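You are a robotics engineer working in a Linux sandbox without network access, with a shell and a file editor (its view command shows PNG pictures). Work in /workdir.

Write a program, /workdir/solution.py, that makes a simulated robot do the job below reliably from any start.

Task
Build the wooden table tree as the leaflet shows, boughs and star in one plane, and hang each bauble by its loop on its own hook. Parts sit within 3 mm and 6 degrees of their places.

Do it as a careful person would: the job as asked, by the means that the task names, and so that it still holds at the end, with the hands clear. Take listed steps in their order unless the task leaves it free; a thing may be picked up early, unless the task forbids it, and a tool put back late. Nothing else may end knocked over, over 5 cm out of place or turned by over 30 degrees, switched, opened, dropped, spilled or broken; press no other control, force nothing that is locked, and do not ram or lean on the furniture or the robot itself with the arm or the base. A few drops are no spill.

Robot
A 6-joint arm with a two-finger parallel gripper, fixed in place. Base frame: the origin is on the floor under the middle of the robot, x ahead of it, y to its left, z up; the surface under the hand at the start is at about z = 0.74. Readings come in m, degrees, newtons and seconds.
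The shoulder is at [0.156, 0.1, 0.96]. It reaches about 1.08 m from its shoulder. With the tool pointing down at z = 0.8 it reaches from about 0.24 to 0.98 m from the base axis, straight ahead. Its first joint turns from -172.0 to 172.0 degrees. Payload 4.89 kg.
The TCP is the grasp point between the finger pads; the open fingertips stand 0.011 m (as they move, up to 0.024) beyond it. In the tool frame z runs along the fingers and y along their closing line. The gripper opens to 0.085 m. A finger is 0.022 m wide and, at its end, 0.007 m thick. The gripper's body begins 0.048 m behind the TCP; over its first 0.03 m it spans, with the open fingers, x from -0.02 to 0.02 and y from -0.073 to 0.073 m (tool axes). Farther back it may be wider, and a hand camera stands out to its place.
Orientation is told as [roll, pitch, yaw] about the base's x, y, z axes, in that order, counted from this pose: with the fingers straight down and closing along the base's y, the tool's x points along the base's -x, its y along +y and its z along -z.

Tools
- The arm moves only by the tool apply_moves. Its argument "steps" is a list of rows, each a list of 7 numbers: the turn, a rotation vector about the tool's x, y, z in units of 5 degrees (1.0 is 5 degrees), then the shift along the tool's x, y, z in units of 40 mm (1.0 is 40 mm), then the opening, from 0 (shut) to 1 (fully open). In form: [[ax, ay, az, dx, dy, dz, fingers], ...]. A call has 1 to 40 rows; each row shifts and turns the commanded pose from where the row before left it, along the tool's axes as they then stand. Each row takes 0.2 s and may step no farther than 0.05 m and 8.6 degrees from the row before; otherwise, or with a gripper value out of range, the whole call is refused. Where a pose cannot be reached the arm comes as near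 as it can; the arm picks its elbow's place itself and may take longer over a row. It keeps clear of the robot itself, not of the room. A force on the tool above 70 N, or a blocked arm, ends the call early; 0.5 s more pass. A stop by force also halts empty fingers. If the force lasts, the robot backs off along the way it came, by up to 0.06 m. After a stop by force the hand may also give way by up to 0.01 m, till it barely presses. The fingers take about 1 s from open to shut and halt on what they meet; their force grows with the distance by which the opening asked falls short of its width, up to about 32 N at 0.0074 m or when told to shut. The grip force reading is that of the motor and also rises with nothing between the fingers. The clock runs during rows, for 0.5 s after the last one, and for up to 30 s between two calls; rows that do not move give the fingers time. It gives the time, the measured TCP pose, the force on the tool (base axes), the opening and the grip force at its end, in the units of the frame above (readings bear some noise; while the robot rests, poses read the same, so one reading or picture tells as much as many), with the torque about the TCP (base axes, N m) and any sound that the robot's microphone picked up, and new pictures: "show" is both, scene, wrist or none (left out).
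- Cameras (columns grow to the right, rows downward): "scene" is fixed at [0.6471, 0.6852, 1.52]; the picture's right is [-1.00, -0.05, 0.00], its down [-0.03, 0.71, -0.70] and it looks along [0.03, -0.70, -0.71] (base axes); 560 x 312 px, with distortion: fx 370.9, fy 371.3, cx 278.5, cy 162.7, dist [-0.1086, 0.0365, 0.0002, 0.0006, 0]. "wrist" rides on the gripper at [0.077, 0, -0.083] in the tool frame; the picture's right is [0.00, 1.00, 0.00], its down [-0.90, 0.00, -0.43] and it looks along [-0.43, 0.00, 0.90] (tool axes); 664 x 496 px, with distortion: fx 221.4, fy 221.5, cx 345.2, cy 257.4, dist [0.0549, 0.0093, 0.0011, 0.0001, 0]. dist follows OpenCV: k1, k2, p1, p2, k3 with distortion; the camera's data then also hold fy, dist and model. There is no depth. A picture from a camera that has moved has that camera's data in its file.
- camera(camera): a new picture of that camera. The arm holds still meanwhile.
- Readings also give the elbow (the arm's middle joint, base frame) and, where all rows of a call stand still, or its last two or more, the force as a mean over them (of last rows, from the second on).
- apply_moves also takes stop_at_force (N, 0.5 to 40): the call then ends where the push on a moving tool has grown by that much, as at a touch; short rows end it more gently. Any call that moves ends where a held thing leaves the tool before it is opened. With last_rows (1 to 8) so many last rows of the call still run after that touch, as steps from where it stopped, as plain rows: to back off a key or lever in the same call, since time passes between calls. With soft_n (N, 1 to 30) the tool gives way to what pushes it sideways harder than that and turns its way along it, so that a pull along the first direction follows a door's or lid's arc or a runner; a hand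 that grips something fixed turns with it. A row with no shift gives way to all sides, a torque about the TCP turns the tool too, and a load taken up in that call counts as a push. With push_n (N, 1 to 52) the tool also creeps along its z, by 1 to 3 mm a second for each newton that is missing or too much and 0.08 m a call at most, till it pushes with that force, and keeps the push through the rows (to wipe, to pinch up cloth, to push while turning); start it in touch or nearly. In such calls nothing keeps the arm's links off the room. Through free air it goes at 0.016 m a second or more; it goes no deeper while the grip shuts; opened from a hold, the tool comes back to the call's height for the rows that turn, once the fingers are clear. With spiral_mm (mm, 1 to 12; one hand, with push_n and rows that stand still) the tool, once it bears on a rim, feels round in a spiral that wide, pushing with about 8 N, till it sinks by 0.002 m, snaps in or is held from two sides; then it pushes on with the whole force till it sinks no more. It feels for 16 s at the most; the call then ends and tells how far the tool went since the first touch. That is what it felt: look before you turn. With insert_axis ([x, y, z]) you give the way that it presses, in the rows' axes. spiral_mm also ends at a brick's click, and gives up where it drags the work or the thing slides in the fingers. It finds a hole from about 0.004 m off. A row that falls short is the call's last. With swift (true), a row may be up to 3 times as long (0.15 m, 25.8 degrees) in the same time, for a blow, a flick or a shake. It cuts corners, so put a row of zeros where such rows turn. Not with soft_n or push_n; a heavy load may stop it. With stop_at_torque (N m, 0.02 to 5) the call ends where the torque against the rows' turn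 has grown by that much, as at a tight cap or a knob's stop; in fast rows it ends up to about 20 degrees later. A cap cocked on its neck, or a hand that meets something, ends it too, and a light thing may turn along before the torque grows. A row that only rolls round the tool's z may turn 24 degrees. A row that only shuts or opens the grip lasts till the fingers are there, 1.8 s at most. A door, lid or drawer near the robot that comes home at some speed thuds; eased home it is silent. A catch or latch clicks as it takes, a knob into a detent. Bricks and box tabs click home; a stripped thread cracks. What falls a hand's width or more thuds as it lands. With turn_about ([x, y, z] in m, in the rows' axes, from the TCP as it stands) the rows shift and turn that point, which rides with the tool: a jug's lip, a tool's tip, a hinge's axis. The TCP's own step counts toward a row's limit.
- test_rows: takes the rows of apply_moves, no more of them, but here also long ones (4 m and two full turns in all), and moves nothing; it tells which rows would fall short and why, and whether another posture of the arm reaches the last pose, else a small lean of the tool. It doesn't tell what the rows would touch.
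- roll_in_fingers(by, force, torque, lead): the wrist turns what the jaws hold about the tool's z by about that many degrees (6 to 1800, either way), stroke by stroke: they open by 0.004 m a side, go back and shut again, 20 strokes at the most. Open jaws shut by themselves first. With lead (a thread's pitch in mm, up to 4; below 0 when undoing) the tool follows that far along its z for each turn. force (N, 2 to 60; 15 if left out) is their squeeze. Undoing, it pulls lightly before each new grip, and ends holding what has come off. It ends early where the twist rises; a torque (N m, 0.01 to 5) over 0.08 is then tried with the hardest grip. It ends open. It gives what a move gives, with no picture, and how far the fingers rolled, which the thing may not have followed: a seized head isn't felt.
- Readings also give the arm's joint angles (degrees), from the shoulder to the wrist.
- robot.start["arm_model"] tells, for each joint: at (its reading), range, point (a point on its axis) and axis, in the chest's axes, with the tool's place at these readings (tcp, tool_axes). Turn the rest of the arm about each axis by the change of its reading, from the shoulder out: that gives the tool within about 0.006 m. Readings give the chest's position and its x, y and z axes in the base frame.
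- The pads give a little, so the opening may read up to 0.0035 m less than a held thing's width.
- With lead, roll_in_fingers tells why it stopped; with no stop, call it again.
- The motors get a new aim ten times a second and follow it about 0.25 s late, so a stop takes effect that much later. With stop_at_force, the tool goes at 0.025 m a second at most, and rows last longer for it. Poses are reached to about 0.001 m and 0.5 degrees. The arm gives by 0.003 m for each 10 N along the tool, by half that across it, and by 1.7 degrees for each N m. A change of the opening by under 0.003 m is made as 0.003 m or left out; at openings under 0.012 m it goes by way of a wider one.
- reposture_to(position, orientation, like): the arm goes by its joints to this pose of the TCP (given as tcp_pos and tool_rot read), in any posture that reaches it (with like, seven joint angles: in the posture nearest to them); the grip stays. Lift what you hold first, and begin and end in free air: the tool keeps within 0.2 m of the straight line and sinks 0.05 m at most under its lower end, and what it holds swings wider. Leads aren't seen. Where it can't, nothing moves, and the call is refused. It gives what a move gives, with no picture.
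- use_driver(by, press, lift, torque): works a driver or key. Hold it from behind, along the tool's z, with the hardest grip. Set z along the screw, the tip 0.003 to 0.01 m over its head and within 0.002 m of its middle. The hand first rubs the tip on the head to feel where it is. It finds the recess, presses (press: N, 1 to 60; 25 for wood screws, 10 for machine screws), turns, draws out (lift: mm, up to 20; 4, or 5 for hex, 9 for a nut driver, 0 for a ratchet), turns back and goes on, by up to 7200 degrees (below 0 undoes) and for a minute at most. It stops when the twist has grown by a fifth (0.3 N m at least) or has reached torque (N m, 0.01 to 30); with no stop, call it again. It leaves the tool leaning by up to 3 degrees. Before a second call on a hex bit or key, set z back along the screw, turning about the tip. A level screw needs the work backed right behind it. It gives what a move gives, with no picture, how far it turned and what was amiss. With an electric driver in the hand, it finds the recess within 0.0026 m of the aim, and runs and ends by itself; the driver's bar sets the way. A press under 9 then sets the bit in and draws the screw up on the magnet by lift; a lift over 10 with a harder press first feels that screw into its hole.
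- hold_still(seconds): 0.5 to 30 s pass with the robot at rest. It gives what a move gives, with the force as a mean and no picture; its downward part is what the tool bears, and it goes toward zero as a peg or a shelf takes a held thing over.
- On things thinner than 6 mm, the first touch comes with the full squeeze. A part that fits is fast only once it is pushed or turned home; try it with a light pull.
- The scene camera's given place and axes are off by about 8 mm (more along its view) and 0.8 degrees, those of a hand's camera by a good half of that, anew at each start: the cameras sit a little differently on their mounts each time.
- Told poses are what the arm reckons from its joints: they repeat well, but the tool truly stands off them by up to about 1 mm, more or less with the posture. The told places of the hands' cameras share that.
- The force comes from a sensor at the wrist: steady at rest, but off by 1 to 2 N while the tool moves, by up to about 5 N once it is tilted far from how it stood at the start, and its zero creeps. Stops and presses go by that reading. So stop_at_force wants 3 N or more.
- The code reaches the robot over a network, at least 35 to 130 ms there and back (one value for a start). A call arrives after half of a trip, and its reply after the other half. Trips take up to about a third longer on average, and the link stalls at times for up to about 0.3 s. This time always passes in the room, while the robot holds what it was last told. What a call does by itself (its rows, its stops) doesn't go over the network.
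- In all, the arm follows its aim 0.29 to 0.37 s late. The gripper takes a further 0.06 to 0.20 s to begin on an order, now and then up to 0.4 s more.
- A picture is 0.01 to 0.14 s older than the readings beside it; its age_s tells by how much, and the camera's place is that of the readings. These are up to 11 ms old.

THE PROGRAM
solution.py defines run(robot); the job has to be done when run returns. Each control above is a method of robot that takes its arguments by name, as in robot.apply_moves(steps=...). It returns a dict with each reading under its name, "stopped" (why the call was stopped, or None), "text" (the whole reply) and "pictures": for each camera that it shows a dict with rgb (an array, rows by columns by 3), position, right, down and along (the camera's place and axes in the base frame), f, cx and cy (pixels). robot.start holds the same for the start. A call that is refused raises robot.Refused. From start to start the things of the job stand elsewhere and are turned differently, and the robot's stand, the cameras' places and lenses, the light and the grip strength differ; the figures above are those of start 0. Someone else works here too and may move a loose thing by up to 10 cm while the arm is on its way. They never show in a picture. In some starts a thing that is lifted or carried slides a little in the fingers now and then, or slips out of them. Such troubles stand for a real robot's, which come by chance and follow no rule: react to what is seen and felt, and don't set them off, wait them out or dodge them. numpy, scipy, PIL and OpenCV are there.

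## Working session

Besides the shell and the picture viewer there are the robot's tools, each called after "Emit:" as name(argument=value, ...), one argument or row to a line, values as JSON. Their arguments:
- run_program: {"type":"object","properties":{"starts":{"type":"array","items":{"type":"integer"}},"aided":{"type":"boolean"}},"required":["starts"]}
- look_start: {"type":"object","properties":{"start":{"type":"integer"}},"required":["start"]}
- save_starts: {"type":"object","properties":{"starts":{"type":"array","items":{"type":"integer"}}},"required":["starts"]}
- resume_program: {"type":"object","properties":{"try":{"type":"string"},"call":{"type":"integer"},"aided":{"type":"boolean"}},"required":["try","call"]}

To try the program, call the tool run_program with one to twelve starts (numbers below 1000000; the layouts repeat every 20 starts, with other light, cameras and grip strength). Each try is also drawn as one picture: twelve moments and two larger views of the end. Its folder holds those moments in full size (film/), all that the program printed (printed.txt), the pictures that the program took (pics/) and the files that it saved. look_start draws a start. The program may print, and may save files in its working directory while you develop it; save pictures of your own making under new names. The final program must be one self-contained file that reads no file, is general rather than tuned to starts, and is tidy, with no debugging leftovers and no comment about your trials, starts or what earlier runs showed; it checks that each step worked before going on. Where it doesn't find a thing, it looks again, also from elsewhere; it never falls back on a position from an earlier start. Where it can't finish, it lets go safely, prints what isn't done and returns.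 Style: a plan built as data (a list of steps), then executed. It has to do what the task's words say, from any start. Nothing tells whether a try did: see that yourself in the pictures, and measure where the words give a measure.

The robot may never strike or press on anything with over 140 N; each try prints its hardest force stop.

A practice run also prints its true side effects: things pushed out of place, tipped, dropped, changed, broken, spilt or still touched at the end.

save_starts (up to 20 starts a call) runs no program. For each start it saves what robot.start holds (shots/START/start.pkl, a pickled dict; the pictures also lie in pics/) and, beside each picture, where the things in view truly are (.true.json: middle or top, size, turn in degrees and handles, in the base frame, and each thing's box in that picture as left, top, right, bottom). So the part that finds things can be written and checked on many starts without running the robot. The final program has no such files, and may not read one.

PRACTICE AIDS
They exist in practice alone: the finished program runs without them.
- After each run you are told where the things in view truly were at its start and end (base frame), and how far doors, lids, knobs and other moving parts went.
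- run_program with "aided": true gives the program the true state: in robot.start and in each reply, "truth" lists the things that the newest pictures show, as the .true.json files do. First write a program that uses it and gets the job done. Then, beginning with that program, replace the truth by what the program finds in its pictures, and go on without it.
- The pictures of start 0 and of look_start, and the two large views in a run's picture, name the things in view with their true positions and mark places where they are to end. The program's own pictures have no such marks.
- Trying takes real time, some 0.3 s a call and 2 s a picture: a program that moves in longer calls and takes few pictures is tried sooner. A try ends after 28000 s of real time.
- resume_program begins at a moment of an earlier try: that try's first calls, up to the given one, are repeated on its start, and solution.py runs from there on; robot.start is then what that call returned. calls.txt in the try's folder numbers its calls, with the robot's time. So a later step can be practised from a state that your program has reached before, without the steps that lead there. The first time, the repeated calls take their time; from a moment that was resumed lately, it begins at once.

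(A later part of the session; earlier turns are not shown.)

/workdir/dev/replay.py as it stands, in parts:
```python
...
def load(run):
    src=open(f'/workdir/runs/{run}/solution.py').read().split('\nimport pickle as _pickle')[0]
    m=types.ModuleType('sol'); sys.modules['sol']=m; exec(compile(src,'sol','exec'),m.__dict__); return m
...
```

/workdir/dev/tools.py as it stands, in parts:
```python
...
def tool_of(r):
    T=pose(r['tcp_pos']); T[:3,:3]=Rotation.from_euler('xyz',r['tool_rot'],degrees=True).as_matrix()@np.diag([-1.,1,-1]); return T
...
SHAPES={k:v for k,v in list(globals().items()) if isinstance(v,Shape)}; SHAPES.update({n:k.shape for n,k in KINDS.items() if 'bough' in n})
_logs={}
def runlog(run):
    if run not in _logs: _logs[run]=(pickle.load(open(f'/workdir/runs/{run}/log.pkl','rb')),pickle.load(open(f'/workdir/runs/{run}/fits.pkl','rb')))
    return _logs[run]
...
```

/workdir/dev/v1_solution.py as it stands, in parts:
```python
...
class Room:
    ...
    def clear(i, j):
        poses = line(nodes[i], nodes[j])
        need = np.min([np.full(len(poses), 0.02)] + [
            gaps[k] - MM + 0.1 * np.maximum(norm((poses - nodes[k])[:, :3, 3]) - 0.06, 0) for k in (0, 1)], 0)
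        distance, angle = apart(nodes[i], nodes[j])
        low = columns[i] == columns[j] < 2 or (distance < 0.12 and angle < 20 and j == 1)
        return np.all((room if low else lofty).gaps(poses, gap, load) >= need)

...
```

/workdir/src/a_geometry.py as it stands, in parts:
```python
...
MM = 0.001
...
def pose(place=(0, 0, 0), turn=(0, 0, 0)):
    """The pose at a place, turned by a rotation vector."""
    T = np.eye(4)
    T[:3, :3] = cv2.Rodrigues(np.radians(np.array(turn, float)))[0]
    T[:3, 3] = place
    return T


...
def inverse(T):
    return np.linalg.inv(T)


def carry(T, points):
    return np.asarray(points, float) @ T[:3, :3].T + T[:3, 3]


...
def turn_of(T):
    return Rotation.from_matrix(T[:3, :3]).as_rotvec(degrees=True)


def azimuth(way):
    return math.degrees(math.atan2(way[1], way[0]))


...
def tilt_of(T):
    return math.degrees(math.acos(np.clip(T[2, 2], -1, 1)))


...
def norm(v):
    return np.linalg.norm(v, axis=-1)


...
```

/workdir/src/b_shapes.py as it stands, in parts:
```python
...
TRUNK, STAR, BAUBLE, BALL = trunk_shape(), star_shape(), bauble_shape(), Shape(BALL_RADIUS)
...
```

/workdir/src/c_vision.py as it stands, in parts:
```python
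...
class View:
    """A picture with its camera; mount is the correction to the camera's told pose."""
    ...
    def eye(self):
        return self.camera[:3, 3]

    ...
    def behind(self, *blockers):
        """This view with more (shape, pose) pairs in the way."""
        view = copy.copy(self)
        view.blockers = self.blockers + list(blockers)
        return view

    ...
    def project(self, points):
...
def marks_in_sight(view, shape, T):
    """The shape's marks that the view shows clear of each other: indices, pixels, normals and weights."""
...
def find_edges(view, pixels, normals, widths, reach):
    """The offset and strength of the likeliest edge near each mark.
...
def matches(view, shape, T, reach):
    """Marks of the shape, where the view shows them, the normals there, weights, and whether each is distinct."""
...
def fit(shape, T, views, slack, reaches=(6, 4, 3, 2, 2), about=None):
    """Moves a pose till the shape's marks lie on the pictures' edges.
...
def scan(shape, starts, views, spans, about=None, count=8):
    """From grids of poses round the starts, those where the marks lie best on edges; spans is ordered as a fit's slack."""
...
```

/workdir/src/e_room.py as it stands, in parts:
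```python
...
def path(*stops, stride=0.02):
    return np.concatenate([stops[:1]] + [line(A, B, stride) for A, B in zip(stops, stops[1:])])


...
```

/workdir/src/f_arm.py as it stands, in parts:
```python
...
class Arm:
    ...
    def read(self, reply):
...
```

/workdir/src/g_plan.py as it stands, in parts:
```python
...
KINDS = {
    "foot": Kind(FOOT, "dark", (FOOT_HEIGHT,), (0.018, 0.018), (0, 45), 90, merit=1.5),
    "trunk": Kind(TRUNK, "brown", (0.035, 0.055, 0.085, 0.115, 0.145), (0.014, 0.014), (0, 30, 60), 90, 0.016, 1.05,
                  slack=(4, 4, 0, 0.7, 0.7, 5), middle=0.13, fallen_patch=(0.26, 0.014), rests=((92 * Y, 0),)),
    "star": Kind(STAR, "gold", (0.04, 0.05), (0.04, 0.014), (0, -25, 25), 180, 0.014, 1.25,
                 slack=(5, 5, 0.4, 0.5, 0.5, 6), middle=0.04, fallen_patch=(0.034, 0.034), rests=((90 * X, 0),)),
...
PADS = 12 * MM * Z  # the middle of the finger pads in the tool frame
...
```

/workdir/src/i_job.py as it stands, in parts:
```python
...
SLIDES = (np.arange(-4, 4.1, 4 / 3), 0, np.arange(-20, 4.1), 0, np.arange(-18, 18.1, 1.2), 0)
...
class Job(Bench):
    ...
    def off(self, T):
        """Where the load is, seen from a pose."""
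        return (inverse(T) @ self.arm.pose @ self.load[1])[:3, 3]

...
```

View /workdir/v/a.png

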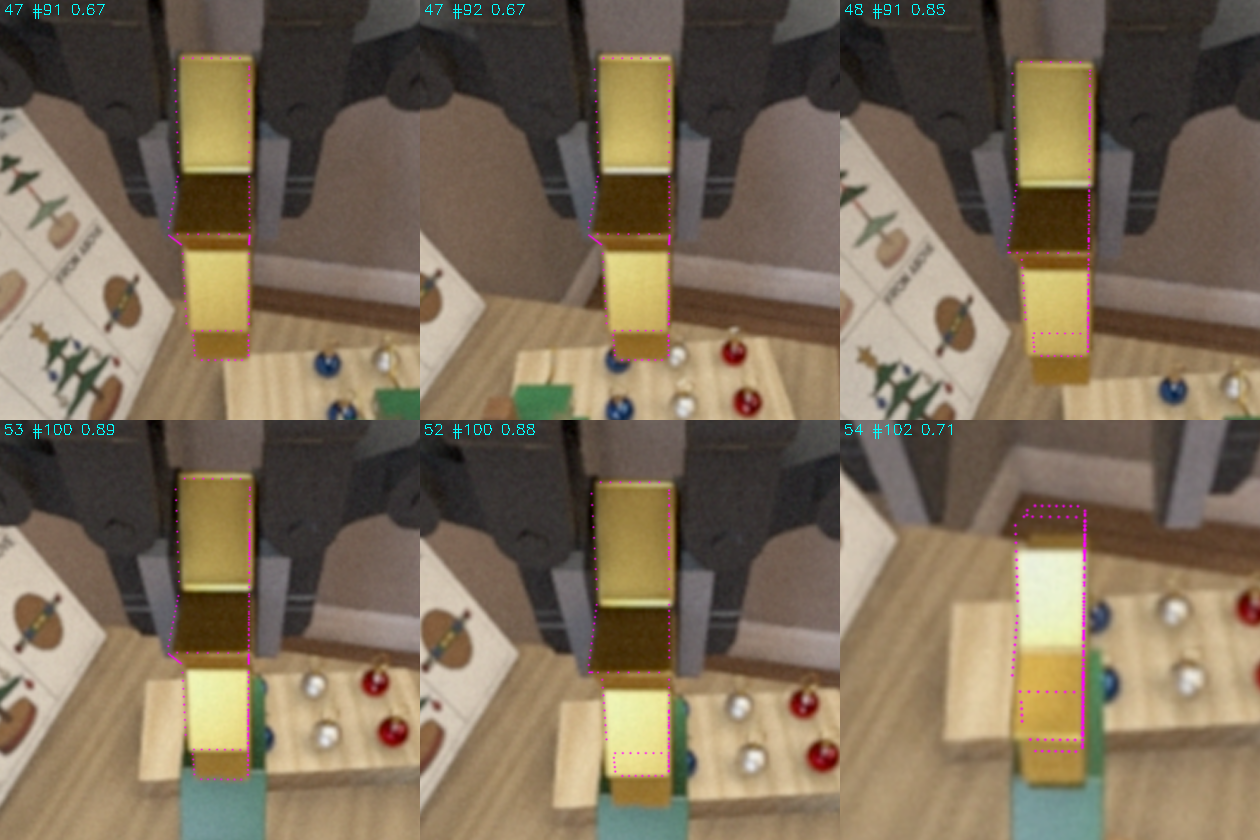

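```bash
cd /workdir
cat > dev/t41.py <<'E'
exec(open('/workdir/dev/tools.py').read())
# all in-hand fits of wooden parts, with truth
C=[]
for run in sorted(os.path.basename(p) for p in glob.glob('/workdir/runs/0*_start*') if os.path.basename(p)[:3] in('015','017','019','021','022','023')):
    L,F=runlog(run); seen=set()
    for i,f in enumerate(F):
        if not f['shape'] or f['shape'] in('BAUBLE','BALL') or not f['views']: continue
        n,cam,bl=f['views'][-1]
        if norm(cam[:3,3])>.2 or n in seen: continue
        seen.add(n); tool=tool_of(L[n]); name={'TRUNK':'trunk','STAR':'star'}.get(f['shape'],f['shape']); key={'trunk':'stepped'}.get(name,name.split()[0])
        tr=[t for t in L[n]['truth'] if key in t['name']]
        if not tr or sum(c['run']==run and c['name']==name for c in C)>=3: continue
        V=[(dict(L[m]['pictures']['wrist']),tool_of(L[m]),L[m]['finger_gap'],cam,bl) for m,cam,bl in f['views']]
        C.append(dict(run=run,i=i,n=n,name=name,tool=tool,truth=tr[0],held=f['T'],old=f['pose'],sup=f['support'],V=V))
    _logs.clear()
pickle.dump(C,open('/tmp/wood.pkl','wb')); print(len(C),collections.Counter(c['name'] for c in C))
for name,mid in (('trunk',.133),('long bough',.017),('medium bough',.017),('short bough',.017),('star',.0364)):
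    E=np.array([(c['tool']@c['old'])[:3,:3].T@(carry(c['tool']@c['old'],mid*Z)-c['truth']['centre'])*1000*(np.sign(c['old'][0,0]) if 0 else 1) for c in C if c['name']==name])
    print(name,'median err',np.median(E,0),'mad',np.median(np.abs(E-np.median(E,0)),0),'sup',np.percentile([c['sup'] for c in C if c['name']==name],(5,25,50)))
E
python dev/t41.py; python dev/t33.py $(cd runs; ls -d 015_* 017_* 019_* 021_* 023_*) | grep -v bauble | awk '{$1=substr($1,10); print}' | cut -c1-120
```

```text
573 Counter({'trunk': 123, 'long bough': 120, 'medium bough': 114, 'short bough': 108, 'star': 108})
trunk median err [0.07 0.04 0.57] mad [0.78 0.64 0.4 ] sup [0.8  0.85 0.88]
long bough median err [-0.06  0.01  0.36] mad [0.62 0.57 0.41] sup [0.62 0.71 0.77]
medium bough median err [-0.04 -0.07  0.32] mad [0.71 0.58 0.42] sup [0.67 0.77 0.83]
short bough median err [ 0.21 -0.09  0.28] mad [0.78 0.59 0.48] sup [0.73 0.81 0.83]
star median err [ 0.19 -0.1   0.03] mad [0.69 0.56 0.4 ] sup [0.67 0.78 0.84]
4 37 long fir bough d tool [ 0.7 -0.2 3.7] d world [ 0.7 1.1 -3.5] tilt 3 lean 30 was lean 30
4 54 medium fir bough d tool [ 1.4 -0. 3.3] d world [ 0.3 0.4 -3.6] tilt 4 lean 30 was lean 30
5 18 stepped tree trunk d tool [3.9 0.8 1.5] d world [-1.5 -0.6 -3.9] tilt 1 lean 48 was lean 48
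5 52 medium fir bough d tool [1.3 0.7 3.5] d world [-0.1 0.9 -3.7] tilt 4 lean 30 was lean 30
10 42 long fir bough d tool [1.2 2. 0.6] d world [-1.9 1.1 -1.1] tilt 0 lean 30 was lean 30
12 58 medium fir bough d tool [ 0.4 -2.2 1.7] d world [ 2. 1.1 -1.7] tilt 1 lean 31 was lean 30
7 37 long fir bough d tool [ 1.6 -0.9 2.8] d world [ 0.8 -0.2 -3.3] tilt 2 lean 30 was lean 30
23 37 long fir bough d tool [-1.9 -1.2 -1. ] d world [ 1.4 -0.8 1.8] tilt 0 lean 31 was lean 32
23 54 medium fir bough d tool [-0.2 0.1 3. ] d world [ 1.6 0.6 -2.5] tilt 4 lean 30 was lean 30
25 81 short fir bough d tool [ 2.1 -1.6 2. ] d world [ 0.6 -1.6 -2.8] tilt 2 lean 30 was lean 30
25 85 short fir bough d tool [ 3.4 -1.5 5.3] d world [ 1.1 -1. -6.3] tilt 2 lean 33 was lean 30
26 35 long fir bough d tool [ 1.6 1.5 -1.5] d world [-1.4 -2.2 0.5] tilt 0 lean 30 was lean 30
26 70 short fir bough d tool [ 1.6 1.4 -1.2] d world [-1.3 -2. 0.3] tilt 0 lean 30 was lean 30
27 37 long fir bough d tool [2.1 1.2 2. ] d world [-1.4 -0.4 -2.8] tilt 3 lean 29 was lean 30
27 71 short fir bough d tool [ 4.5 -0.6 6.6] d world [ 0.4 -0.8 -8. ] tilt 5 lean 30 was lean 30
28 19 stepped tree trunk d tool [-1.4 -1.3 1.5] d world [2.4 0.4 0.1] tilt 0 lean 48 was lean 48
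28 37 long fir bough d tool [-2.3 0.6 0.7] d world [1.3 2. 0.6] tilt 1 lean 30 was lean 30
28 55 medium fir bough d tool [-2.4 -0.1 1.6] d world [ 2.3 1.8 -0.2] tilt 0 lean 30 was lean 30
33 56 long fir bough d tool [2.2 0.3 5.3] d world [ 0.5 0.5 -5.7] tilt 0 lean 30 was lean 30
33 58 long fir bough d tool [ 7.6 -0.4 14.4] d world [ 1.6 4.8 -15.5] tilt 26 lean 10 was lean 30
34 60 medium fir bough d tool [1.1 0.3 3. ] d world [-0.1 0.6 -3.1] tilt 2 lean 30 was lean 30
35 41 long fir bough d tool [ 1.6 2.4 -0.6] d world [-2.9 -0.1 -0.2] tilt 0 lean 30 was lean 30
35 59 medium fir bough d tool [ 1.7 2.2 -1.3] d world [-2.9 -0.6 0.3] tilt 0 lean 30 was lean 30
35 76 short fir bough d tool [-0.6 -2.3 -1. ] d world [ 1.9 -1.3 1.2] tilt 0 lean 31 was lean 32
23 56 medium fir bough d tool [ 0.3 -0.5 2.4] d world [ 1.3 -0.1 -2.1] tilt 1 lean 37 was lean 35
23 62 medium fir bough d tool [ 3.1 -0.8 4.7] d world [ 0.6 -0.7 -5.6] tilt 0 lean 37 was lean 35
24 45 long fir bough d tool [0.2 2. 1.3] d world [-0.7 1.9 -1.3] tilt 20 lean 25 was lean 45
24 84 long fir bough d tool [2.7 1.6 1.2] d world [ 0.3 1.9 -2.8] tilt 1 lean 46 was lean 45
25 35 long fir bough d tool [ 1.3 -1.4 1.5] d world [-1.1 -0.9 -2. ] tilt 3 lean 35 was lean 35
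25 39 long fir bough d tool [ 4.2 -1.5 4.6] d world [-1.4 -0.7 -6.2] tilt 3 lean 37 was lean 35
25 74 short fir bough d tool [ 1.6 -1.4 3.2] d world [-0.8 -1.2 -3.6] tilt 3 lean 31 was lean 30
33 38 long fir bough d tool [ 0.2 -0.6 2.8] d world [ 1.3 -0.2 -2.5] tilt 2 lean 30 was lean 30
33 41 long fir bough d tool [ 2.6 -0.3 5.7] d world [ 0.9 -0. -6.2] tilt 4 lean 33 was lean 30
33 89 tree star d tool [-0.7 0.9 4.9] d world [ 0.4 1.1 -4.9] tilt 2 lean 0 was lean 0
43 39 long fir bough d tool [-1.3 -2.4 0.3] d world [ 1.9 -1.9 0.5] tilt 0 lean 35 was lean 36
52 18 stepped tree trunk d tool [19.4 -0.6 5.9] d world [ -8.3 -2.4 -18.4] tilt 4 lean 48 was lean 48
54 18 stepped tree trunk d tool [2.3 0.8 0.6] d world [-0.8 1.1 -2.1] tilt 0 lean 48 was lean 48
57 18 stepped tree trunk d tool [2.2 0.9 2.1] d world [-0.1 0.9 -3. ] tilt 1 lean 48 was lean 48
57 74 short fir bough d tool [4. 0.2 9. ] d world [ 0.4 -1. -9.8] tilt 2 lean 30 was lean 30
59 36 stepped tree trunk d tool [-6.6 0.2 -1.7] d world [ 1.4 -2.6 6.2] tilt 0 lean 50 was lean 47
59 50 stepped tree trunk d tool [-2. 0. 1.4] d world [ 0.9 -2.2 0.5] tilt 0 lean 47 was lean 46
59 56 stepped tree trunk d tool [-8.1 -1. 0. ] d world [ 1.2 -5.3 6.1] tilt 0 lean 49 was lean 46
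59 71 stepped tree trunk d tool [-3.1 -0.3 1.8] d world [ 1. -3.2 1.2] tilt 0 lean 50 was lean 48
59 77 stepped tree trunk d tool [-8. 0.1 1.7] d world [ 2.6 -5.7 5.3] tilt 0 lean 53 was lean 48
59 98 stepped tree trunk d tool [-5.3 -1. -0.4] d world [ 0.3 -3.2 4.3] tilt 0 lean 51 was lean 48
59 128 stepped tree trunk d tool [-4.5 0.3 -0.7] d world [ 1.2 -2. 4. ] tilt 0 lean 51 was lean 49
59 149 stepped tree trunk d tool [-4.8 0.1 -1.4] d world [ 0.8 -1.8 4.6] tilt 0 lean 50 was lean 48
59 167 stepped tree trunk d tool [-2.4 -0.2 1.2] d world [ 0.8 -2.3 1.1] tilt 0 lean 51 was lean 49
59 170 stepped tree trunk d tool [-6.5 -0.4 0.1] d world [ 1.2 -3.9 5.1] tilt 0 lean 52 was lean 49
59 191 stepped tree trunk d tool [-6. -0.4 -0.5] d world [ 0.9 -3.3 5. ] tilt 0 lean 52 was lean 49
```

```bash
cd /workdir && cat > dev/t42.py <<'E'
exec(open('/workdir/dev/tools.py').read())
import time
k0=int(sys.argv[1]); C=pickle.load(open('/tmp/wood.pkl','rb'))[k0::2]; rng=np.random.default_rng(k0)
MID={'trunk':.133,'star':.0364}
def vs(c):
    V=[]
    for pic,tool,gap,cam,bl in c['V']:
        v=View(pic,None,tool,gap); v.camera=cam; v.blockers=[(v.blockers[0][0],np.eye(4))]; V.append(v.behind(*[(SHAPES[s],P) for s,P in bl if s]))
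    return V
def stats(shape,T,V,about):
    rows=[]
    for v in V:
        m=matches(v,shape,T,2)
        if m is None: continue
        P=carry(T,m[0]); miss=np.sum((v.project(P)-m[1])*m[2],1); sc=v.focal[0]/norm(P-v.eye)*MM
        J=np.stack([np.sum((v.project(carry(about@pose(e[:3]*MM*.01,e[3:]*.01)@inverse(about),P))-v.project(P))*m[2],1)/.01 for e in np.eye(6)],1)
        rows.append(np.c_[miss,m[4],m[5],sc,J,m[2]])
    return np.concatenate(rows).astype(np.float32) if rows else np.zeros((0,12),np.float32)
out=[]
for c in C:
    shape=KINDS[c['name']].shape; V=vs(c); mid=MID.get(c['name'],.017)
    about=pose(PADS,azimuth(c['tool'][2,[2,0]])*Y)
    err=lambda T:(carry(c['tool']@T,mid*Z)-c['truth']['centre'])*1000
    slack=(2,2,.7,2,.7,2) if shape is TRUNK else (.5,2,.4,2,.5,2)
    priors=[('real',c['held'])]
    if norm(err(c['old']))<2.2 and abs(tilt_of(c['tool']@c['old'])-c['truth']['tilt'])<2:
        priors.append(('syn',about@inverse(pose((rng.normal(0,.7)*MM,0,-rng.uniform(1,14)*MM),rng.uniform(-1,1)*(4 if shape is TRUNK else 9)*Y))@inverse(about)@c['old']))
    for mode,held in priors:
        fs=[fit(shape,held,V,slack)]+[fit(shape,T,V,(1.5,2,3,2,3,2),(4,3,2,2),about) for T in scan(shape,[held],V,SLIDES,about,16)]
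        cands=[]
        for f in fs:
            D=inverse(about)@f.pose@inverse(held)@about
            cands.append(dict(sup=f.support,d=np.r_[D[:3,3]*1000,turn_of(D)],err=err(f.pose),dt=tilt_of(c['tool']@f.pose)-c['truth']['tilt'],st=stats(shape,f.pose,V,about),vsold=(inverse(c['old'])@f.pose)[:3,3]*1000))
        out.append(dict(run=c['run'],i=c['i'],name=c['name'],mode=mode,nv=len(V),cands=cands))
pickle.dump(out,open(f'/tmp/cands{k0}.pkl','wb'))
E
time (python dev/t42.py 0 & python dev/t42.py 1; wait)
```

```text
real	7m44.085s
user	14m52.047s
sys	0m9.620s
```

```bash
cd /workdir && cat > dev/t43.py <<'E'
import pickle,numpy as np,collections
np.set_printoptions(precision=2,suppress=True,linewidth=180)
D=pickle.load(open('/tmp/cands0.pkl','rb'))+pickle.load(open('/tmp/cands1.pkl','rb'))
def good(st,tol=lambda sc:0.8): return (st[:,2]>0)&(np.abs(st[:,0])<tol(st[:,3]))
def avg(g,w): return (g*w).sum()/max(w.sum(),1e-9)
def s0(st): return avg(good(st),st[:,1])
def s0t(st): return avg(good(st,lambda sc:np.clip(.5*sc,.8,1.6)),st[:,1])
def sdir(st,tol=lambda sc:0.8):
    g=good(st,tol); a=st[:,11]**2
    return (avg(g,st[:,1]*a)+avg(g,st[:,1]*(1-a)))/2
def sdirt(st): return sdir(st,lambda sc:np.clip(.5*sc,.8,1.6))
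def sv(st,tol=lambda sc:0.8): return avg(good(st,tol),st[:,1]*st[:,11]**2)
def svt(st): return sv(st,lambda sc:np.clip(.5*sc,.8,1.6))
def s31(st): return (3*svt(st)+avg(good(st,lambda sc:np.clip(.5*sc,.8,1.6)),st[:,1]*st[:,10]**2))/4
def bad(c,name): return np.linalg.norm(c['err'])>3.2 or abs(c['dt'])>3.5
for name,S in (('s0',s0),('s0t',s0t),('sdir',sdir),('sdirt',sdirt),('sv',sv),('svt',svt),('s31',s31)):
    for d in D:
        for c in d['cands']: c['s']=S(c['st']) if len(c['st']) else 0
    for lam,hy in ((0,.08),(0,.03),(.01,.03),(.02,.03),(.02,.08),(.02,0),(.04,.03)):
        n=collections.Counter()
        for d in D:
            cs=d['cands']; m=[c['s']-lam*c['d'][0]**2+(hy if i==0 else 0) for i,c in enumerate(cs)]
            if all(bad(c,d['name']) for c in cs): n['none']+=1; continue
            if bad(cs[int(np.argmax(m))],d['name']): n[d['mode']+' '+d['name'][:4]]+=1
        print(name,lam,hy,sum(n.values())-n['none'],dict(sorted(n.items())))
print(len(D))
E
python dev/t43.py | sed "s/'//g"
```

```text
s0 0 0.08 28 {none: 4, real medi: 1, real star: 5, syn long: 2, syn star: 15, syn trun: 5}
s0 0 0.03 29 {none: 4, real shor: 1, real star: 6, syn long: 2, syn star: 15, syn trun: 5}
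s0 0.01 0.03 18 {none: 4, real shor: 1, real star: 7, syn long: 1, syn star: 6, syn trun: 3}
s0 0.02 0.03 17 {none: 4, real shor: 1, real star: 7, syn star: 6, syn trun: 3}
s0 0.02 0.08 16 {none: 4, real medi: 1, real star: 6, syn star: 6, syn trun: 3}
s0 0.02 0 18 {none: 4, real shor: 1, real star: 7, real trun: 1, syn star: 6, syn trun: 3}
s0 0.04 0.03 22 {none: 4, real shor: 1, real star: 8, real trun: 1, syn long: 1, syn star: 7, syn trun: 4}
s0t 0 0.08 28 {none: 4, real long: 1, real medi: 1, real star: 4, syn long: 4, syn shor: 2, syn star: 6, syn trun: 10}
s0t 0 0.03 24 {none: 4, real long: 1, real medi: 1, real shor: 1, real star: 3, real trun: 1, syn long: 3, syn shor: 1, syn star: 6, syn trun: 7}
s0t 0.01 0.03 17 {none: 4, real long: 1, real medi: 1, real shor: 1, real star: 6, syn long: 1, syn star: 3, syn trun: 4}
s0t 0.02 0.03 18 {none: 4, real long: 1, real medi: 1, real shor: 1, real star: 6, syn long: 1, syn star: 4, syn trun: 4}
s0t 0.02 0.08 17 {none: 4, real long: 1, real medi: 1, real star: 4, syn long: 2, syn shor: 1, syn star: 4, syn trun: 4}
s0t 0.02 0 19 {none: 4, real long: 1, real shor: 1, real star: 6, real trun: 2, syn long: 1, syn star: 4, syn trun: 4}
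s0t 0.04 0.03 25 {none: 4, real long: 1, real medi: 2, real shor: 1, real star: 7, real trun: 1, syn long: 2, syn star: 7, syn trun: 4}
sdir 0 0.08 26 {none: 4, real long: 1, real medi: 1, real star: 5, syn long: 5, syn medi: 1, syn star: 8, syn trun: 5}
sdir 0 0.03 27 {none: 4, real shor: 1, real star: 8, syn long: 5, syn medi: 1, syn star: 8, syn trun: 4}
sdir 0.01 0.03 18 {none: 4, real shor: 1, real star: 7, real trun: 1, syn long: 1, syn medi: 1, syn star: 4, syn trun: 3}
sdir 0.02 0.03 17 {none: 4, real shor: 1, real star: 7, real trun: 1, syn long: 1, syn star: 4, syn trun: 3}
sdir 0.02 0.08 17 {none: 4, real long: 1, real medi: 1, real star: 7, syn long: 1, syn star: 4, syn trun: 3}
sdir 0.02 0 17 {none: 4, real shor: 1, real star: 7, real trun: 1, syn long: 1, syn star: 4, syn trun: 3}
sdir 0.04 0.03 20 {none: 4, real shor: 1, real star: 8, real trun: 1, syn long: 2, syn star: 4, syn trun: 4}
sdirt 0 0.08 26 {none: 4, real long: 1, real medi: 1, real star: 4, syn long: 9, syn shor: 1, syn star: 5, syn trun: 5}
sdirt 0 0.03 26 {none: 4, real long: 1, real medi: 1, real shor: 1, real star: 5, syn long: 8, syn star: 5, syn trun: 5}
sdirt 0.01 0.03 19 {none: 4, real long: 1, real medi: 1, real shor: 1, real star: 7, syn long: 2, syn star: 3, syn trun: 4}
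sdirt 0.02 0.03 19 {none: 4, real long: 1, real medi: 1, real shor: 1, real star: 6, syn long: 2, syn star: 4, syn trun: 4}
sdirt 0.02 0.08 19 {none: 4, real long: 1, real medi: 1, real star: 6, syn long: 2, syn shor: 1, syn star: 4, syn trun: 4}
sdirt 0.02 0 19 {none: 4, real long: 1, real shor: 1, real star: 8, syn long: 1, syn star: 4, syn trun: 4}
sdirt 0.04 0.03 25 {none: 4, real long: 1, real medi: 1, real shor: 2, real star: 7, syn long: 3, syn star: 6, syn trun: 5}
sv 0 0.08 148 {none: 4, real long: 17, real medi: 3, real shor: 5, real star: 16, real trun: 6, syn long: 41, syn medi: 8, syn shor: 14, syn star: 16, syn trun: 22}
sv 0 0.03 174 {none: 4, real long: 33, real medi: 4, real shor: 10, real star: 18, real trun: 9, syn long: 40, syn medi: 8, syn shor: 14, syn star: 16, syn trun: 22}
sv 0.01 0.03 100 {none: 4, real long: 17, real medi: 1, real shor: 5, real star: 12, real trun: 9, syn long: 23, syn medi: 4, syn shor: 4, syn star: 6, syn trun: 19}
sv 0.02 0.03 92 {none: 4, real long: 13, real medi: 1, real shor: 5, real star: 12, real trun: 8, syn long: 19, syn medi: 4, syn shor: 4, syn star: 6, syn trun: 20}
sv 0.02 0.08 81 {none: 4, real long: 6, real medi: 1, real shor: 3, real star: 10, real trun: 5, syn long: 22, syn medi: 4, syn shor: 4, syn star: 6, syn trun: 20}
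sv 0.02 0 101 {none: 4, real long: 18, real medi: 1, real shor: 6, real star: 14, real trun: 10, syn long: 18, syn medi: 4, syn shor: 4, syn star: 6, syn trun: 20}
sv 0.04 0.03 87 {none: 4, real long: 14, real medi: 1, real shor: 3, real star: 12, real trun: 7, syn long: 17, syn medi: 4, syn shor: 4, syn star: 7, syn trun: 18}
svt 0 0.08 151 {none: 4, real long: 16, real medi: 2, real shor: 8, real star: 18, real trun: 6, syn long: 44, syn medi: 7, syn shor: 17, syn star: 13, syn trun: 20}
svt 0 0.03 171 {none: 4, real long: 25, real medi: 6, real shor: 13, real star: 20, real trun: 8, syn long: 43, syn medi: 6, syn shor: 17, syn star: 13, syn trun: 20}
svt 0.01 0.03 99 {none: 4, real long: 14, real medi: 1, real shor: 5, real star: 13, real trun: 8, syn long: 26, syn medi: 3, syn shor: 4, syn star: 8, syn trun: 17}
svt 0.02 0.03 91 {none: 4, real long: 10, real medi: 1, real shor: 5, real star: 11, real trun: 8, syn long: 25, syn medi: 2, syn shor: 4, syn star: 7, syn trun: 18}
svt 0.02 0.08 85 {none: 4, real long: 7, real medi: 1, real shor: 2, real star: 11, real trun: 6, syn long: 27, syn medi: 3, syn shor: 4, syn star: 6, syn trun: 18}
svt 0.02 0 97 {none: 4, real long: 14, real medi: 1, real shor: 6, real star: 11, real trun: 10, syn long: 24, syn medi: 2, syn shor: 4, syn star: 7, syn trun: 18}
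svt 0.04 0.03 84 {none: 4, real long: 8, real medi: 1, real shor: 4, real star: 13, real trun: 6, syn long: 24, syn medi: 1, syn shor: 4, syn star: 8, syn trun: 15}
s31 0 0.08 53 {none: 4, real long: 2, real medi: 1, real shor: 1, real star: 5, real trun: 2, syn long: 21, syn medi: 3, syn shor: 3, syn star: 8, syn trun: 7}
s31 0 0.03 59 {none: 4, real long: 4, real medi: 2, real shor: 3, real star: 7, real trun: 3, syn long: 20, syn medi: 3, syn shor: 2, syn star: 8, syn trun: 7}
s31 0.01 0.03 35 {none: 4, real long: 2, real medi: 1, real shor: 1, real star: 8, real trun: 2, syn long: 9, syn star: 5, syn trun: 7}
s31 0.02 0.03 30 {none: 4, real long: 2, real medi: 1, real shor: 1, real star: 8, real trun: 1, syn long: 6, syn star: 5, syn trun: 6}
s31 0.02 0.08 30 {none: 4, real long: 2, real medi: 1, real shor: 1, real star: 6, real trun: 1, syn long: 8, syn shor: 1, syn star: 4, syn trun: 6}
s31 0.02 0 33 {none: 4, real long: 2, real shor: 2, real star: 8, real trun: 4, syn long: 6, syn star: 5, syn trun: 6}
s31 0.04 0.03 36 {none: 4, real long: 1, real medi: 1, real shor: 2, real star: 7, real trun: 1, syn long: 8, syn shor: 1, syn star: 8, syn trun: 7}
1083
```

```bash
cd /workdir && cat > dev/t44.py <<'E'
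exec(open('/workdir/dev/t43.py').read().split("for name,S in")[0])
for d in D:
    cs=d['cands']; m=[c['sup']-.02*c['d'][0]**2+(.08 if i==0 else 0) for i,c in enumerate(cs)]; j=int(np.argmax(m))
    if bad(cs[j],d['name']):
        g=[i for i,c in enumerate(cs) if not bad(c,0)]; k=max(g,key=lambda i:m[i]) if g else 0
        print(d['run'],d['i'],d['name'][:5],d['mode'],d['nv'],'pick',j,'%.2f'%cs[j]['sup'],cs[j]['d'][[0,2,4]].round(1),'err',cs[j]['err'].round(1),'| good',k if g else None,'%.2f'%cs[k]['sup'],cs[k]['d'][[0,2,4]].round(1),'err',cs[k]['err'].round(1))
E
python dev/t44.py
```

```text
017_start9 51 star syn 1 pick 2 0.83 [ 1.4 -7.4  6.3] err [ 1.7  2.1 -1.8] | good None 0.54 [-1.  -0.5 -0.8] err [-0.3  1.8  4.5]
019_start23 25 mediu real 2 pick 0 0.65 [-0.3  0.3  0.3] err [-0.8 -0.4  2.9] | good 1 0.69 [-0.1 -2.   3.5] err [-0.8 -0.4 -0.1]
019_start23 46 star real 2 pick 0 0.57 [-0.   0.  -0.1] err [-0.2 -0.   2.5] | good 2 0.74 [-3.2 -0.1 -6.3] err [-2.2 -0.8  1.8]
022_start24 6 trunk syn 1 pick 2 0.82 [ 1.3 -3.1  3.5] err [ 2.9 -1.1  1.4] | good 0 0.78 [-2.2 -1.7  1.8] err [-1.1  0.9  2.5]
023_start48 53 star real 1 pick 0 0.79 [0.2 0.1 0. ] err [-2.  -0.7  1.4] | good 9 0.76 [ 2.3  0.3 -2.4] err [-0.2  0.9  1.2]
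023_start57 50 star real 1 pick 0 0.85 [ 0.2 -0.1  0.1] err [ 2.1 -7.4 -0.1] | good 1 0.78 [-5.  -0.1  7.3] err [ 0.7 -1.3 -0. ]
017_start8 7 trunk syn 1 pick 2 0.90 [ 0.4 -4.1 -1.3] err [2.5 2.2 0.2] | good 3 0.87 [-1.1 -4.6 -2.6] err [ 0.8  0.8 -0.4]
019_start27 8 trunk syn 1 pick 0 0.64 [ 1. -0. -0.] err [ 1.3  4.2 14. ] | good None 0.64 [ 1. -0. -0.] err [ 1.3  4.2 14. ]
019_start36 8 trunk syn 1 pick 0 0.72 [-1.3  0.1 -0.1] err [ 0.7 -0.2  9.1] | good None 0.72 [-1.3  0.1 -0.1] err [ 0.7 -0.2  9.1]
019_start38 8 trunk syn 1 pick 0 0.65 [-0.  -0.2 -0.1] err [0.1 1.2 8.9] | good None 0.65 [-0.  -0.2 -0.1] err [0.1 1.2 8.9]
019_start38 50 star syn 1 pick 9 0.81 [ -1.  -12.1   9.4] err [-0.6 -0.2 -1. ] | good 1 0.78 [ 0.1 -9.6 -5.8] err [-0.4  0.7  0.1]
022_start24 3 trunk syn 2 pick 1 0.82 [ 1.4 -5.9  0.9] err [ 2.7 -1.2  1.6] | good 2 0.82 [-2.1 -5.5 -1.3] err [-1.6  1.1  1.7]
023_start43 47 star syn 2 pick 1 0.87 [  1.5 -14.   -0.4] err [ 1.   1.3 -2.8] | good 2 0.76 [ -2.1 -11.5  -4.3] err [-2.7  0.4 -0.6]
023_start43 52 star syn 1 pick 2 0.92 [-1.1 -3.1  0.3] err [-1.3  0.1 -0.3] | good 1 0.92 [ 1.5 -5.6  5.9] err [ 0.6  0.6 -2.3]
023_start51 50 star syn 1 pick 3 0.71 [ -0.8  -3.2 -16.5] err [ 0.6 -3.6  2.1] | good 1 0.80 [-2.6 -5.8 -3.6] err [ 0.6 -0.9  0.1]
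023_start57 47 star real 2 pick 3 0.79 [ -0.1   3.3 -11.4] err [ 1.3 -3.2  2.7] | good 0 0.67 [-0.4 -0.1 -0.1] err [ 0.7 -1.2  0.2]
023_start57 47 star syn 2 pick 3 0.78 [ 1.2  1.7 -5.2] err [ 1.3 -3.2  2.7] | good 1 0.63 [-0.3 -1.1  5.9] err [ 0.7 -0.4  0.9]
023_start57 52 star real 1 pick 0 0.88 [0.2 0.  0. ] err [ 2.6 -7.5 -0.7] | good 3 0.89 [-5.3  0.2  7.3] err [ 0.9 -1.1 -0.5]
```

```bash
cd /workdir && cat > dev/t45.py <<'E'
exec(open('/workdir/dev/tools.py').read())
C=[c for c in pickle.load(open('/tmp/wood.pkl','rb')) if c['name']=='star' and len(c['V'])==2]
def vs(c):
    V=[]
    for pic,tool,gap,cam,bl in c['V']:
        v=View(pic,None,tool,gap); v.camera=cam; v.blockers=[(v.blockers[0][0],np.eye(4))]; V.append(v.behind(*[(SHAPES[s],P) for s,P in bl if s]))
    return V
# residual of every model line at the prior-started fit, in mm along the outward image normal
R=collections.defaultdict(list)
for c in C:
    V=vs(c); f=fit(STAR,c['held'],V,(.3,2,.3,2,.3,2))
    if f.pose[0,0]<0: f.pose=f.pose@pose(turn=180*Z)
    for v in V:
        idx,px,nm,w=marks_in_sight(v,STAR,f.pose); off,st=find_edges(v,px,nm,np.zeros(len(px)),3)
        P=carry(f.pose,STAR.points[idx]); sc=v.focal[0]/norm(P-v.eye)*MM
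        for l in np.unique(STAR.lines[idx]):
            k=(STAR.lines[idx]==l)&(st>5); p=STAR.points[STAR.lines==l].mean(0)*1000
            if k.sum()<2: continue
            ref=(v.project(P[k]+f.pose[:3,:3]@(np.sign(p[1])*Y if abs(p[1])>1 else Z)*MM)-px[k])
            s=np.sign(np.sum(ref*nm[k],1)); R[(round(p[0],1),round(abs(p[1])),round(p[2],1))].append(np.median(off[k]*s/sc[k]))
for k in sorted(R,key=lambda k:(k[1],k[2])): print(k,len(R[k]),np.percentile(R[k],(10,25,50,75,90)))
E
python dev/t45.py
```

```text
(np.float64(8.0), 0, np.float64(0.0)) 68 [-0.21 -0.05  0.09  0.32  0.6 ]
(np.float64(17.4), 0, np.float64(19.5)) 67 [-0.36 -0.21 -0.06  0.07  0.19]
(np.float64(28.3), 0, np.float64(52.4)) 70 [-0.33 -0.07  0.    0.13  0.39]
(np.float64(-28.3), 0, np.float64(52.4)) 2 [-0.26 -0.25 -0.24 -0.23 -0.22]
(np.float64(0.0), 0, np.float64(72.7)) 69 [-0.64 -0.31 -0.05  0.08  0.3 ]
(np.float64(-0.0), 7, np.float64(0.0)) 2 [0.72 0.83 1.   1.17 1.27]
(np.float64(8.0), 7, np.float64(12.7)) 136 [-0.11 -0.04  0.02  0.15  0.23]
(np.float64(12.7), 7, np.float64(22.4)) 2 [-0.26 -0.24 -0.21 -0.18 -0.17]
(np.float64(14.9), 7, np.float64(29.4)) 144 [-0.12  0.    0.09  0.2   0.33]
(np.float64(20.4), 7, np.float64(45.8)) 136 [-0.39 -0.15  0.03  0.17  0.35]
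(np.float64(17.9), 7, np.float64(53.0)) 144 [-0.44 -0.21 -0.01  0.11  0.27]
(np.float64(-17.9), 7, np.float64(53.0)) 2 [0.45 0.46 0.47 0.49 0.49]
(np.float64(3.8), 7, np.float64(63.2)) 38 [-0.12 -0.05  0.01  0.07  0.39]
```

```bash
cd /workdir && cat > dev/t46.py <<'E'
exec(open('/workdir/dev/t43.py').read().split("for name,S in")[0])
def truepivot(d): return min(d['cands'],key=lambda c:np.linalg.norm(c['vsold']))['d'][4]
D=[d for d in D if not(d['name']=='star' and (d['mode']=='syn' and abs(truepivot(d))>4 or d['run']=='023_start57' and d['i']>47))]
def s4(st): return avg(good(st,lambda sc:np.clip(.4*sc,.8,1.3)),st[:,1])
def soft(st): return avg((st[:,2]>0)*np.exp(-.5*(st[:,0]/np.clip(.35*st[:,3],.7,1.2))**2),st[:,1])
for name,S in (('s0',s0),('s4',s4),('s0t',s0t),('soft',soft)):
    for d in D:
        for c in d['cands']: c['s']=S(c['st']) if len(c['st']) else 0
    for lam,mu,hy in ((.01,0,.08),(.01,.002,.08),(.01,.002,.04),(.01,.004,.04),(.02,.004,.04),(.01,.008,.04),(.005,.004,.04)):
        n=collections.Counter()
        for d in D:
            cs=d['cands']; m=[c['s']-lam*c['d'][0]**2-(mu if 'bough' not in d['name'] else mu/20)*c['d'][4]**2+(hy if i==0 else 0) for i,c in enumerate(cs)]
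            if all(bad(c,d['name']) for c in cs): continue
            if bad(cs[int(np.argmax(m))],d['name']): n[d['mode']+' '+d['name'][:4]]+=1
        print(name,lam,mu,hy,sum(n.values()),dict(sorted(n.items())))
E
python dev/t46.py | sed "s/'//g"
```

```text
s0 0.01 0 0.08 10 {real medi: 1, real star: 4, syn long: 1, syn star: 1, syn trun: 3}
s0 0.01 0.002 0.08 9 {real medi: 1, real star: 2, syn long: 1, syn star: 1, syn trun: 4}
s0 0.01 0.002 0.04 9 {real shor: 1, real star: 2, syn long: 1, syn star: 1, syn trun: 4}
s0 0.01 0.004 0.04 10 {real shor: 1, real star: 3, syn long: 1, syn star: 2, syn trun: 3}
s0 0.02 0.004 0.04 10 {real shor: 1, real star: 3, syn star: 2, syn trun: 4}
s0 0.01 0.008 0.04 12 {real shor: 1, real star: 3, syn long: 1, syn star: 2, syn trun: 5}
s0 0.005 0.004 0.04 8 {real shor: 1, real star: 2, syn long: 1, syn star: 1, syn trun: 3}
s4 0.01 0 0.08 12 {real long: 1, real medi: 1, real star: 3, syn long: 1, syn shor: 1, syn star: 1, syn trun: 4}
s4 0.01 0.002 0.08 11 {real long: 1, real medi: 1, real star: 2, syn long: 1, syn shor: 1, syn star: 1, syn trun: 4}
s4 0.01 0.002 0.04 11 {real long: 1, real medi: 1, real shor: 1, real star: 2, syn long: 1, syn star: 1, syn trun: 4}
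s4 0.01 0.004 0.04 12 {real long: 1, real medi: 1, real shor: 1, real star: 3, syn long: 1, syn star: 1, syn trun: 4}
s4 0.02 0.004 0.04 13 {real long: 1, real medi: 1, real shor: 1, real star: 3, syn long: 1, syn star: 2, syn trun: 4}
s4 0.01 0.008 0.04 14 {real long: 1, real medi: 1, real shor: 1, real star: 3, syn long: 1, syn star: 2, syn trun: 5}
s4 0.005 0.004 0.04 12 {real long: 1, real medi: 1, real shor: 1, real star: 2, syn long: 2, syn star: 1, syn trun: 4}
s0t 0.01 0 0.08 11 {real long: 1, real medi: 1, real star: 2, syn long: 2, syn shor: 1, syn trun: 4}
s0t 0.01 0.002 0.08 13 {real long: 1, real medi: 1, real star: 2, syn long: 2, syn shor: 1, syn star: 1, syn trun: 5}
s0t 0.01 0.002 0.04 11 {real long: 1, real medi: 1, real shor: 1, real star: 2, syn long: 1, syn star: 1, syn trun: 4}
s0t 0.01 0.004 0.04 11 {real long: 1, real medi: 1, real star: 3, syn long: 1, syn star: 1, syn trun: 4}
s0t 0.02 0.004 0.04 12 {real long: 1, real medi: 1, real shor: 1, real star: 3, syn long: 1, syn star: 1, syn trun: 4}
s0t 0.01 0.008 0.04 13 {real long: 1, real medi: 1, real star: 3, syn long: 1, syn star: 2, syn trun: 5}
s0t 0.005 0.004 0.04 12 {real long: 1, real medi: 1, real star: 2, syn long: 2, syn star: 1, syn trun: 5}
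soft 0.01 0 0.08 11 {real long: 1, real medi: 1, real star: 3, syn long: 1, syn star: 1, syn trun: 4}
soft 0.01 0.002 0.08 11 {real long: 1, real medi: 1, real star: 3, syn long: 1, syn star: 1, syn trun: 4}
soft 0.01 0.002 0.04 11 {real long: 1, real medi: 1, real star: 2, syn long: 1, syn star: 1, syn trun: 5}
soft 0.01 0.004 0.04 10 {real long: 1, real medi: 1, real star: 3, syn long: 1, syn star: 1, syn trun: 3}
soft 0.02 0.004 0.04 11 {real long: 1, real medi: 1, real star: 3, syn star: 2, syn trun: 4}
soft 0.01 0.008 0.04 14 {real long: 1, real medi: 1, real star: 3, syn long: 1, syn star: 2, syn trun: 6}
soft 0.005 0.004 0.04 13 {real long: 1, real medi: 1, real star: 2, syn long: 1, syn star: 1, syn trun: 7}
```

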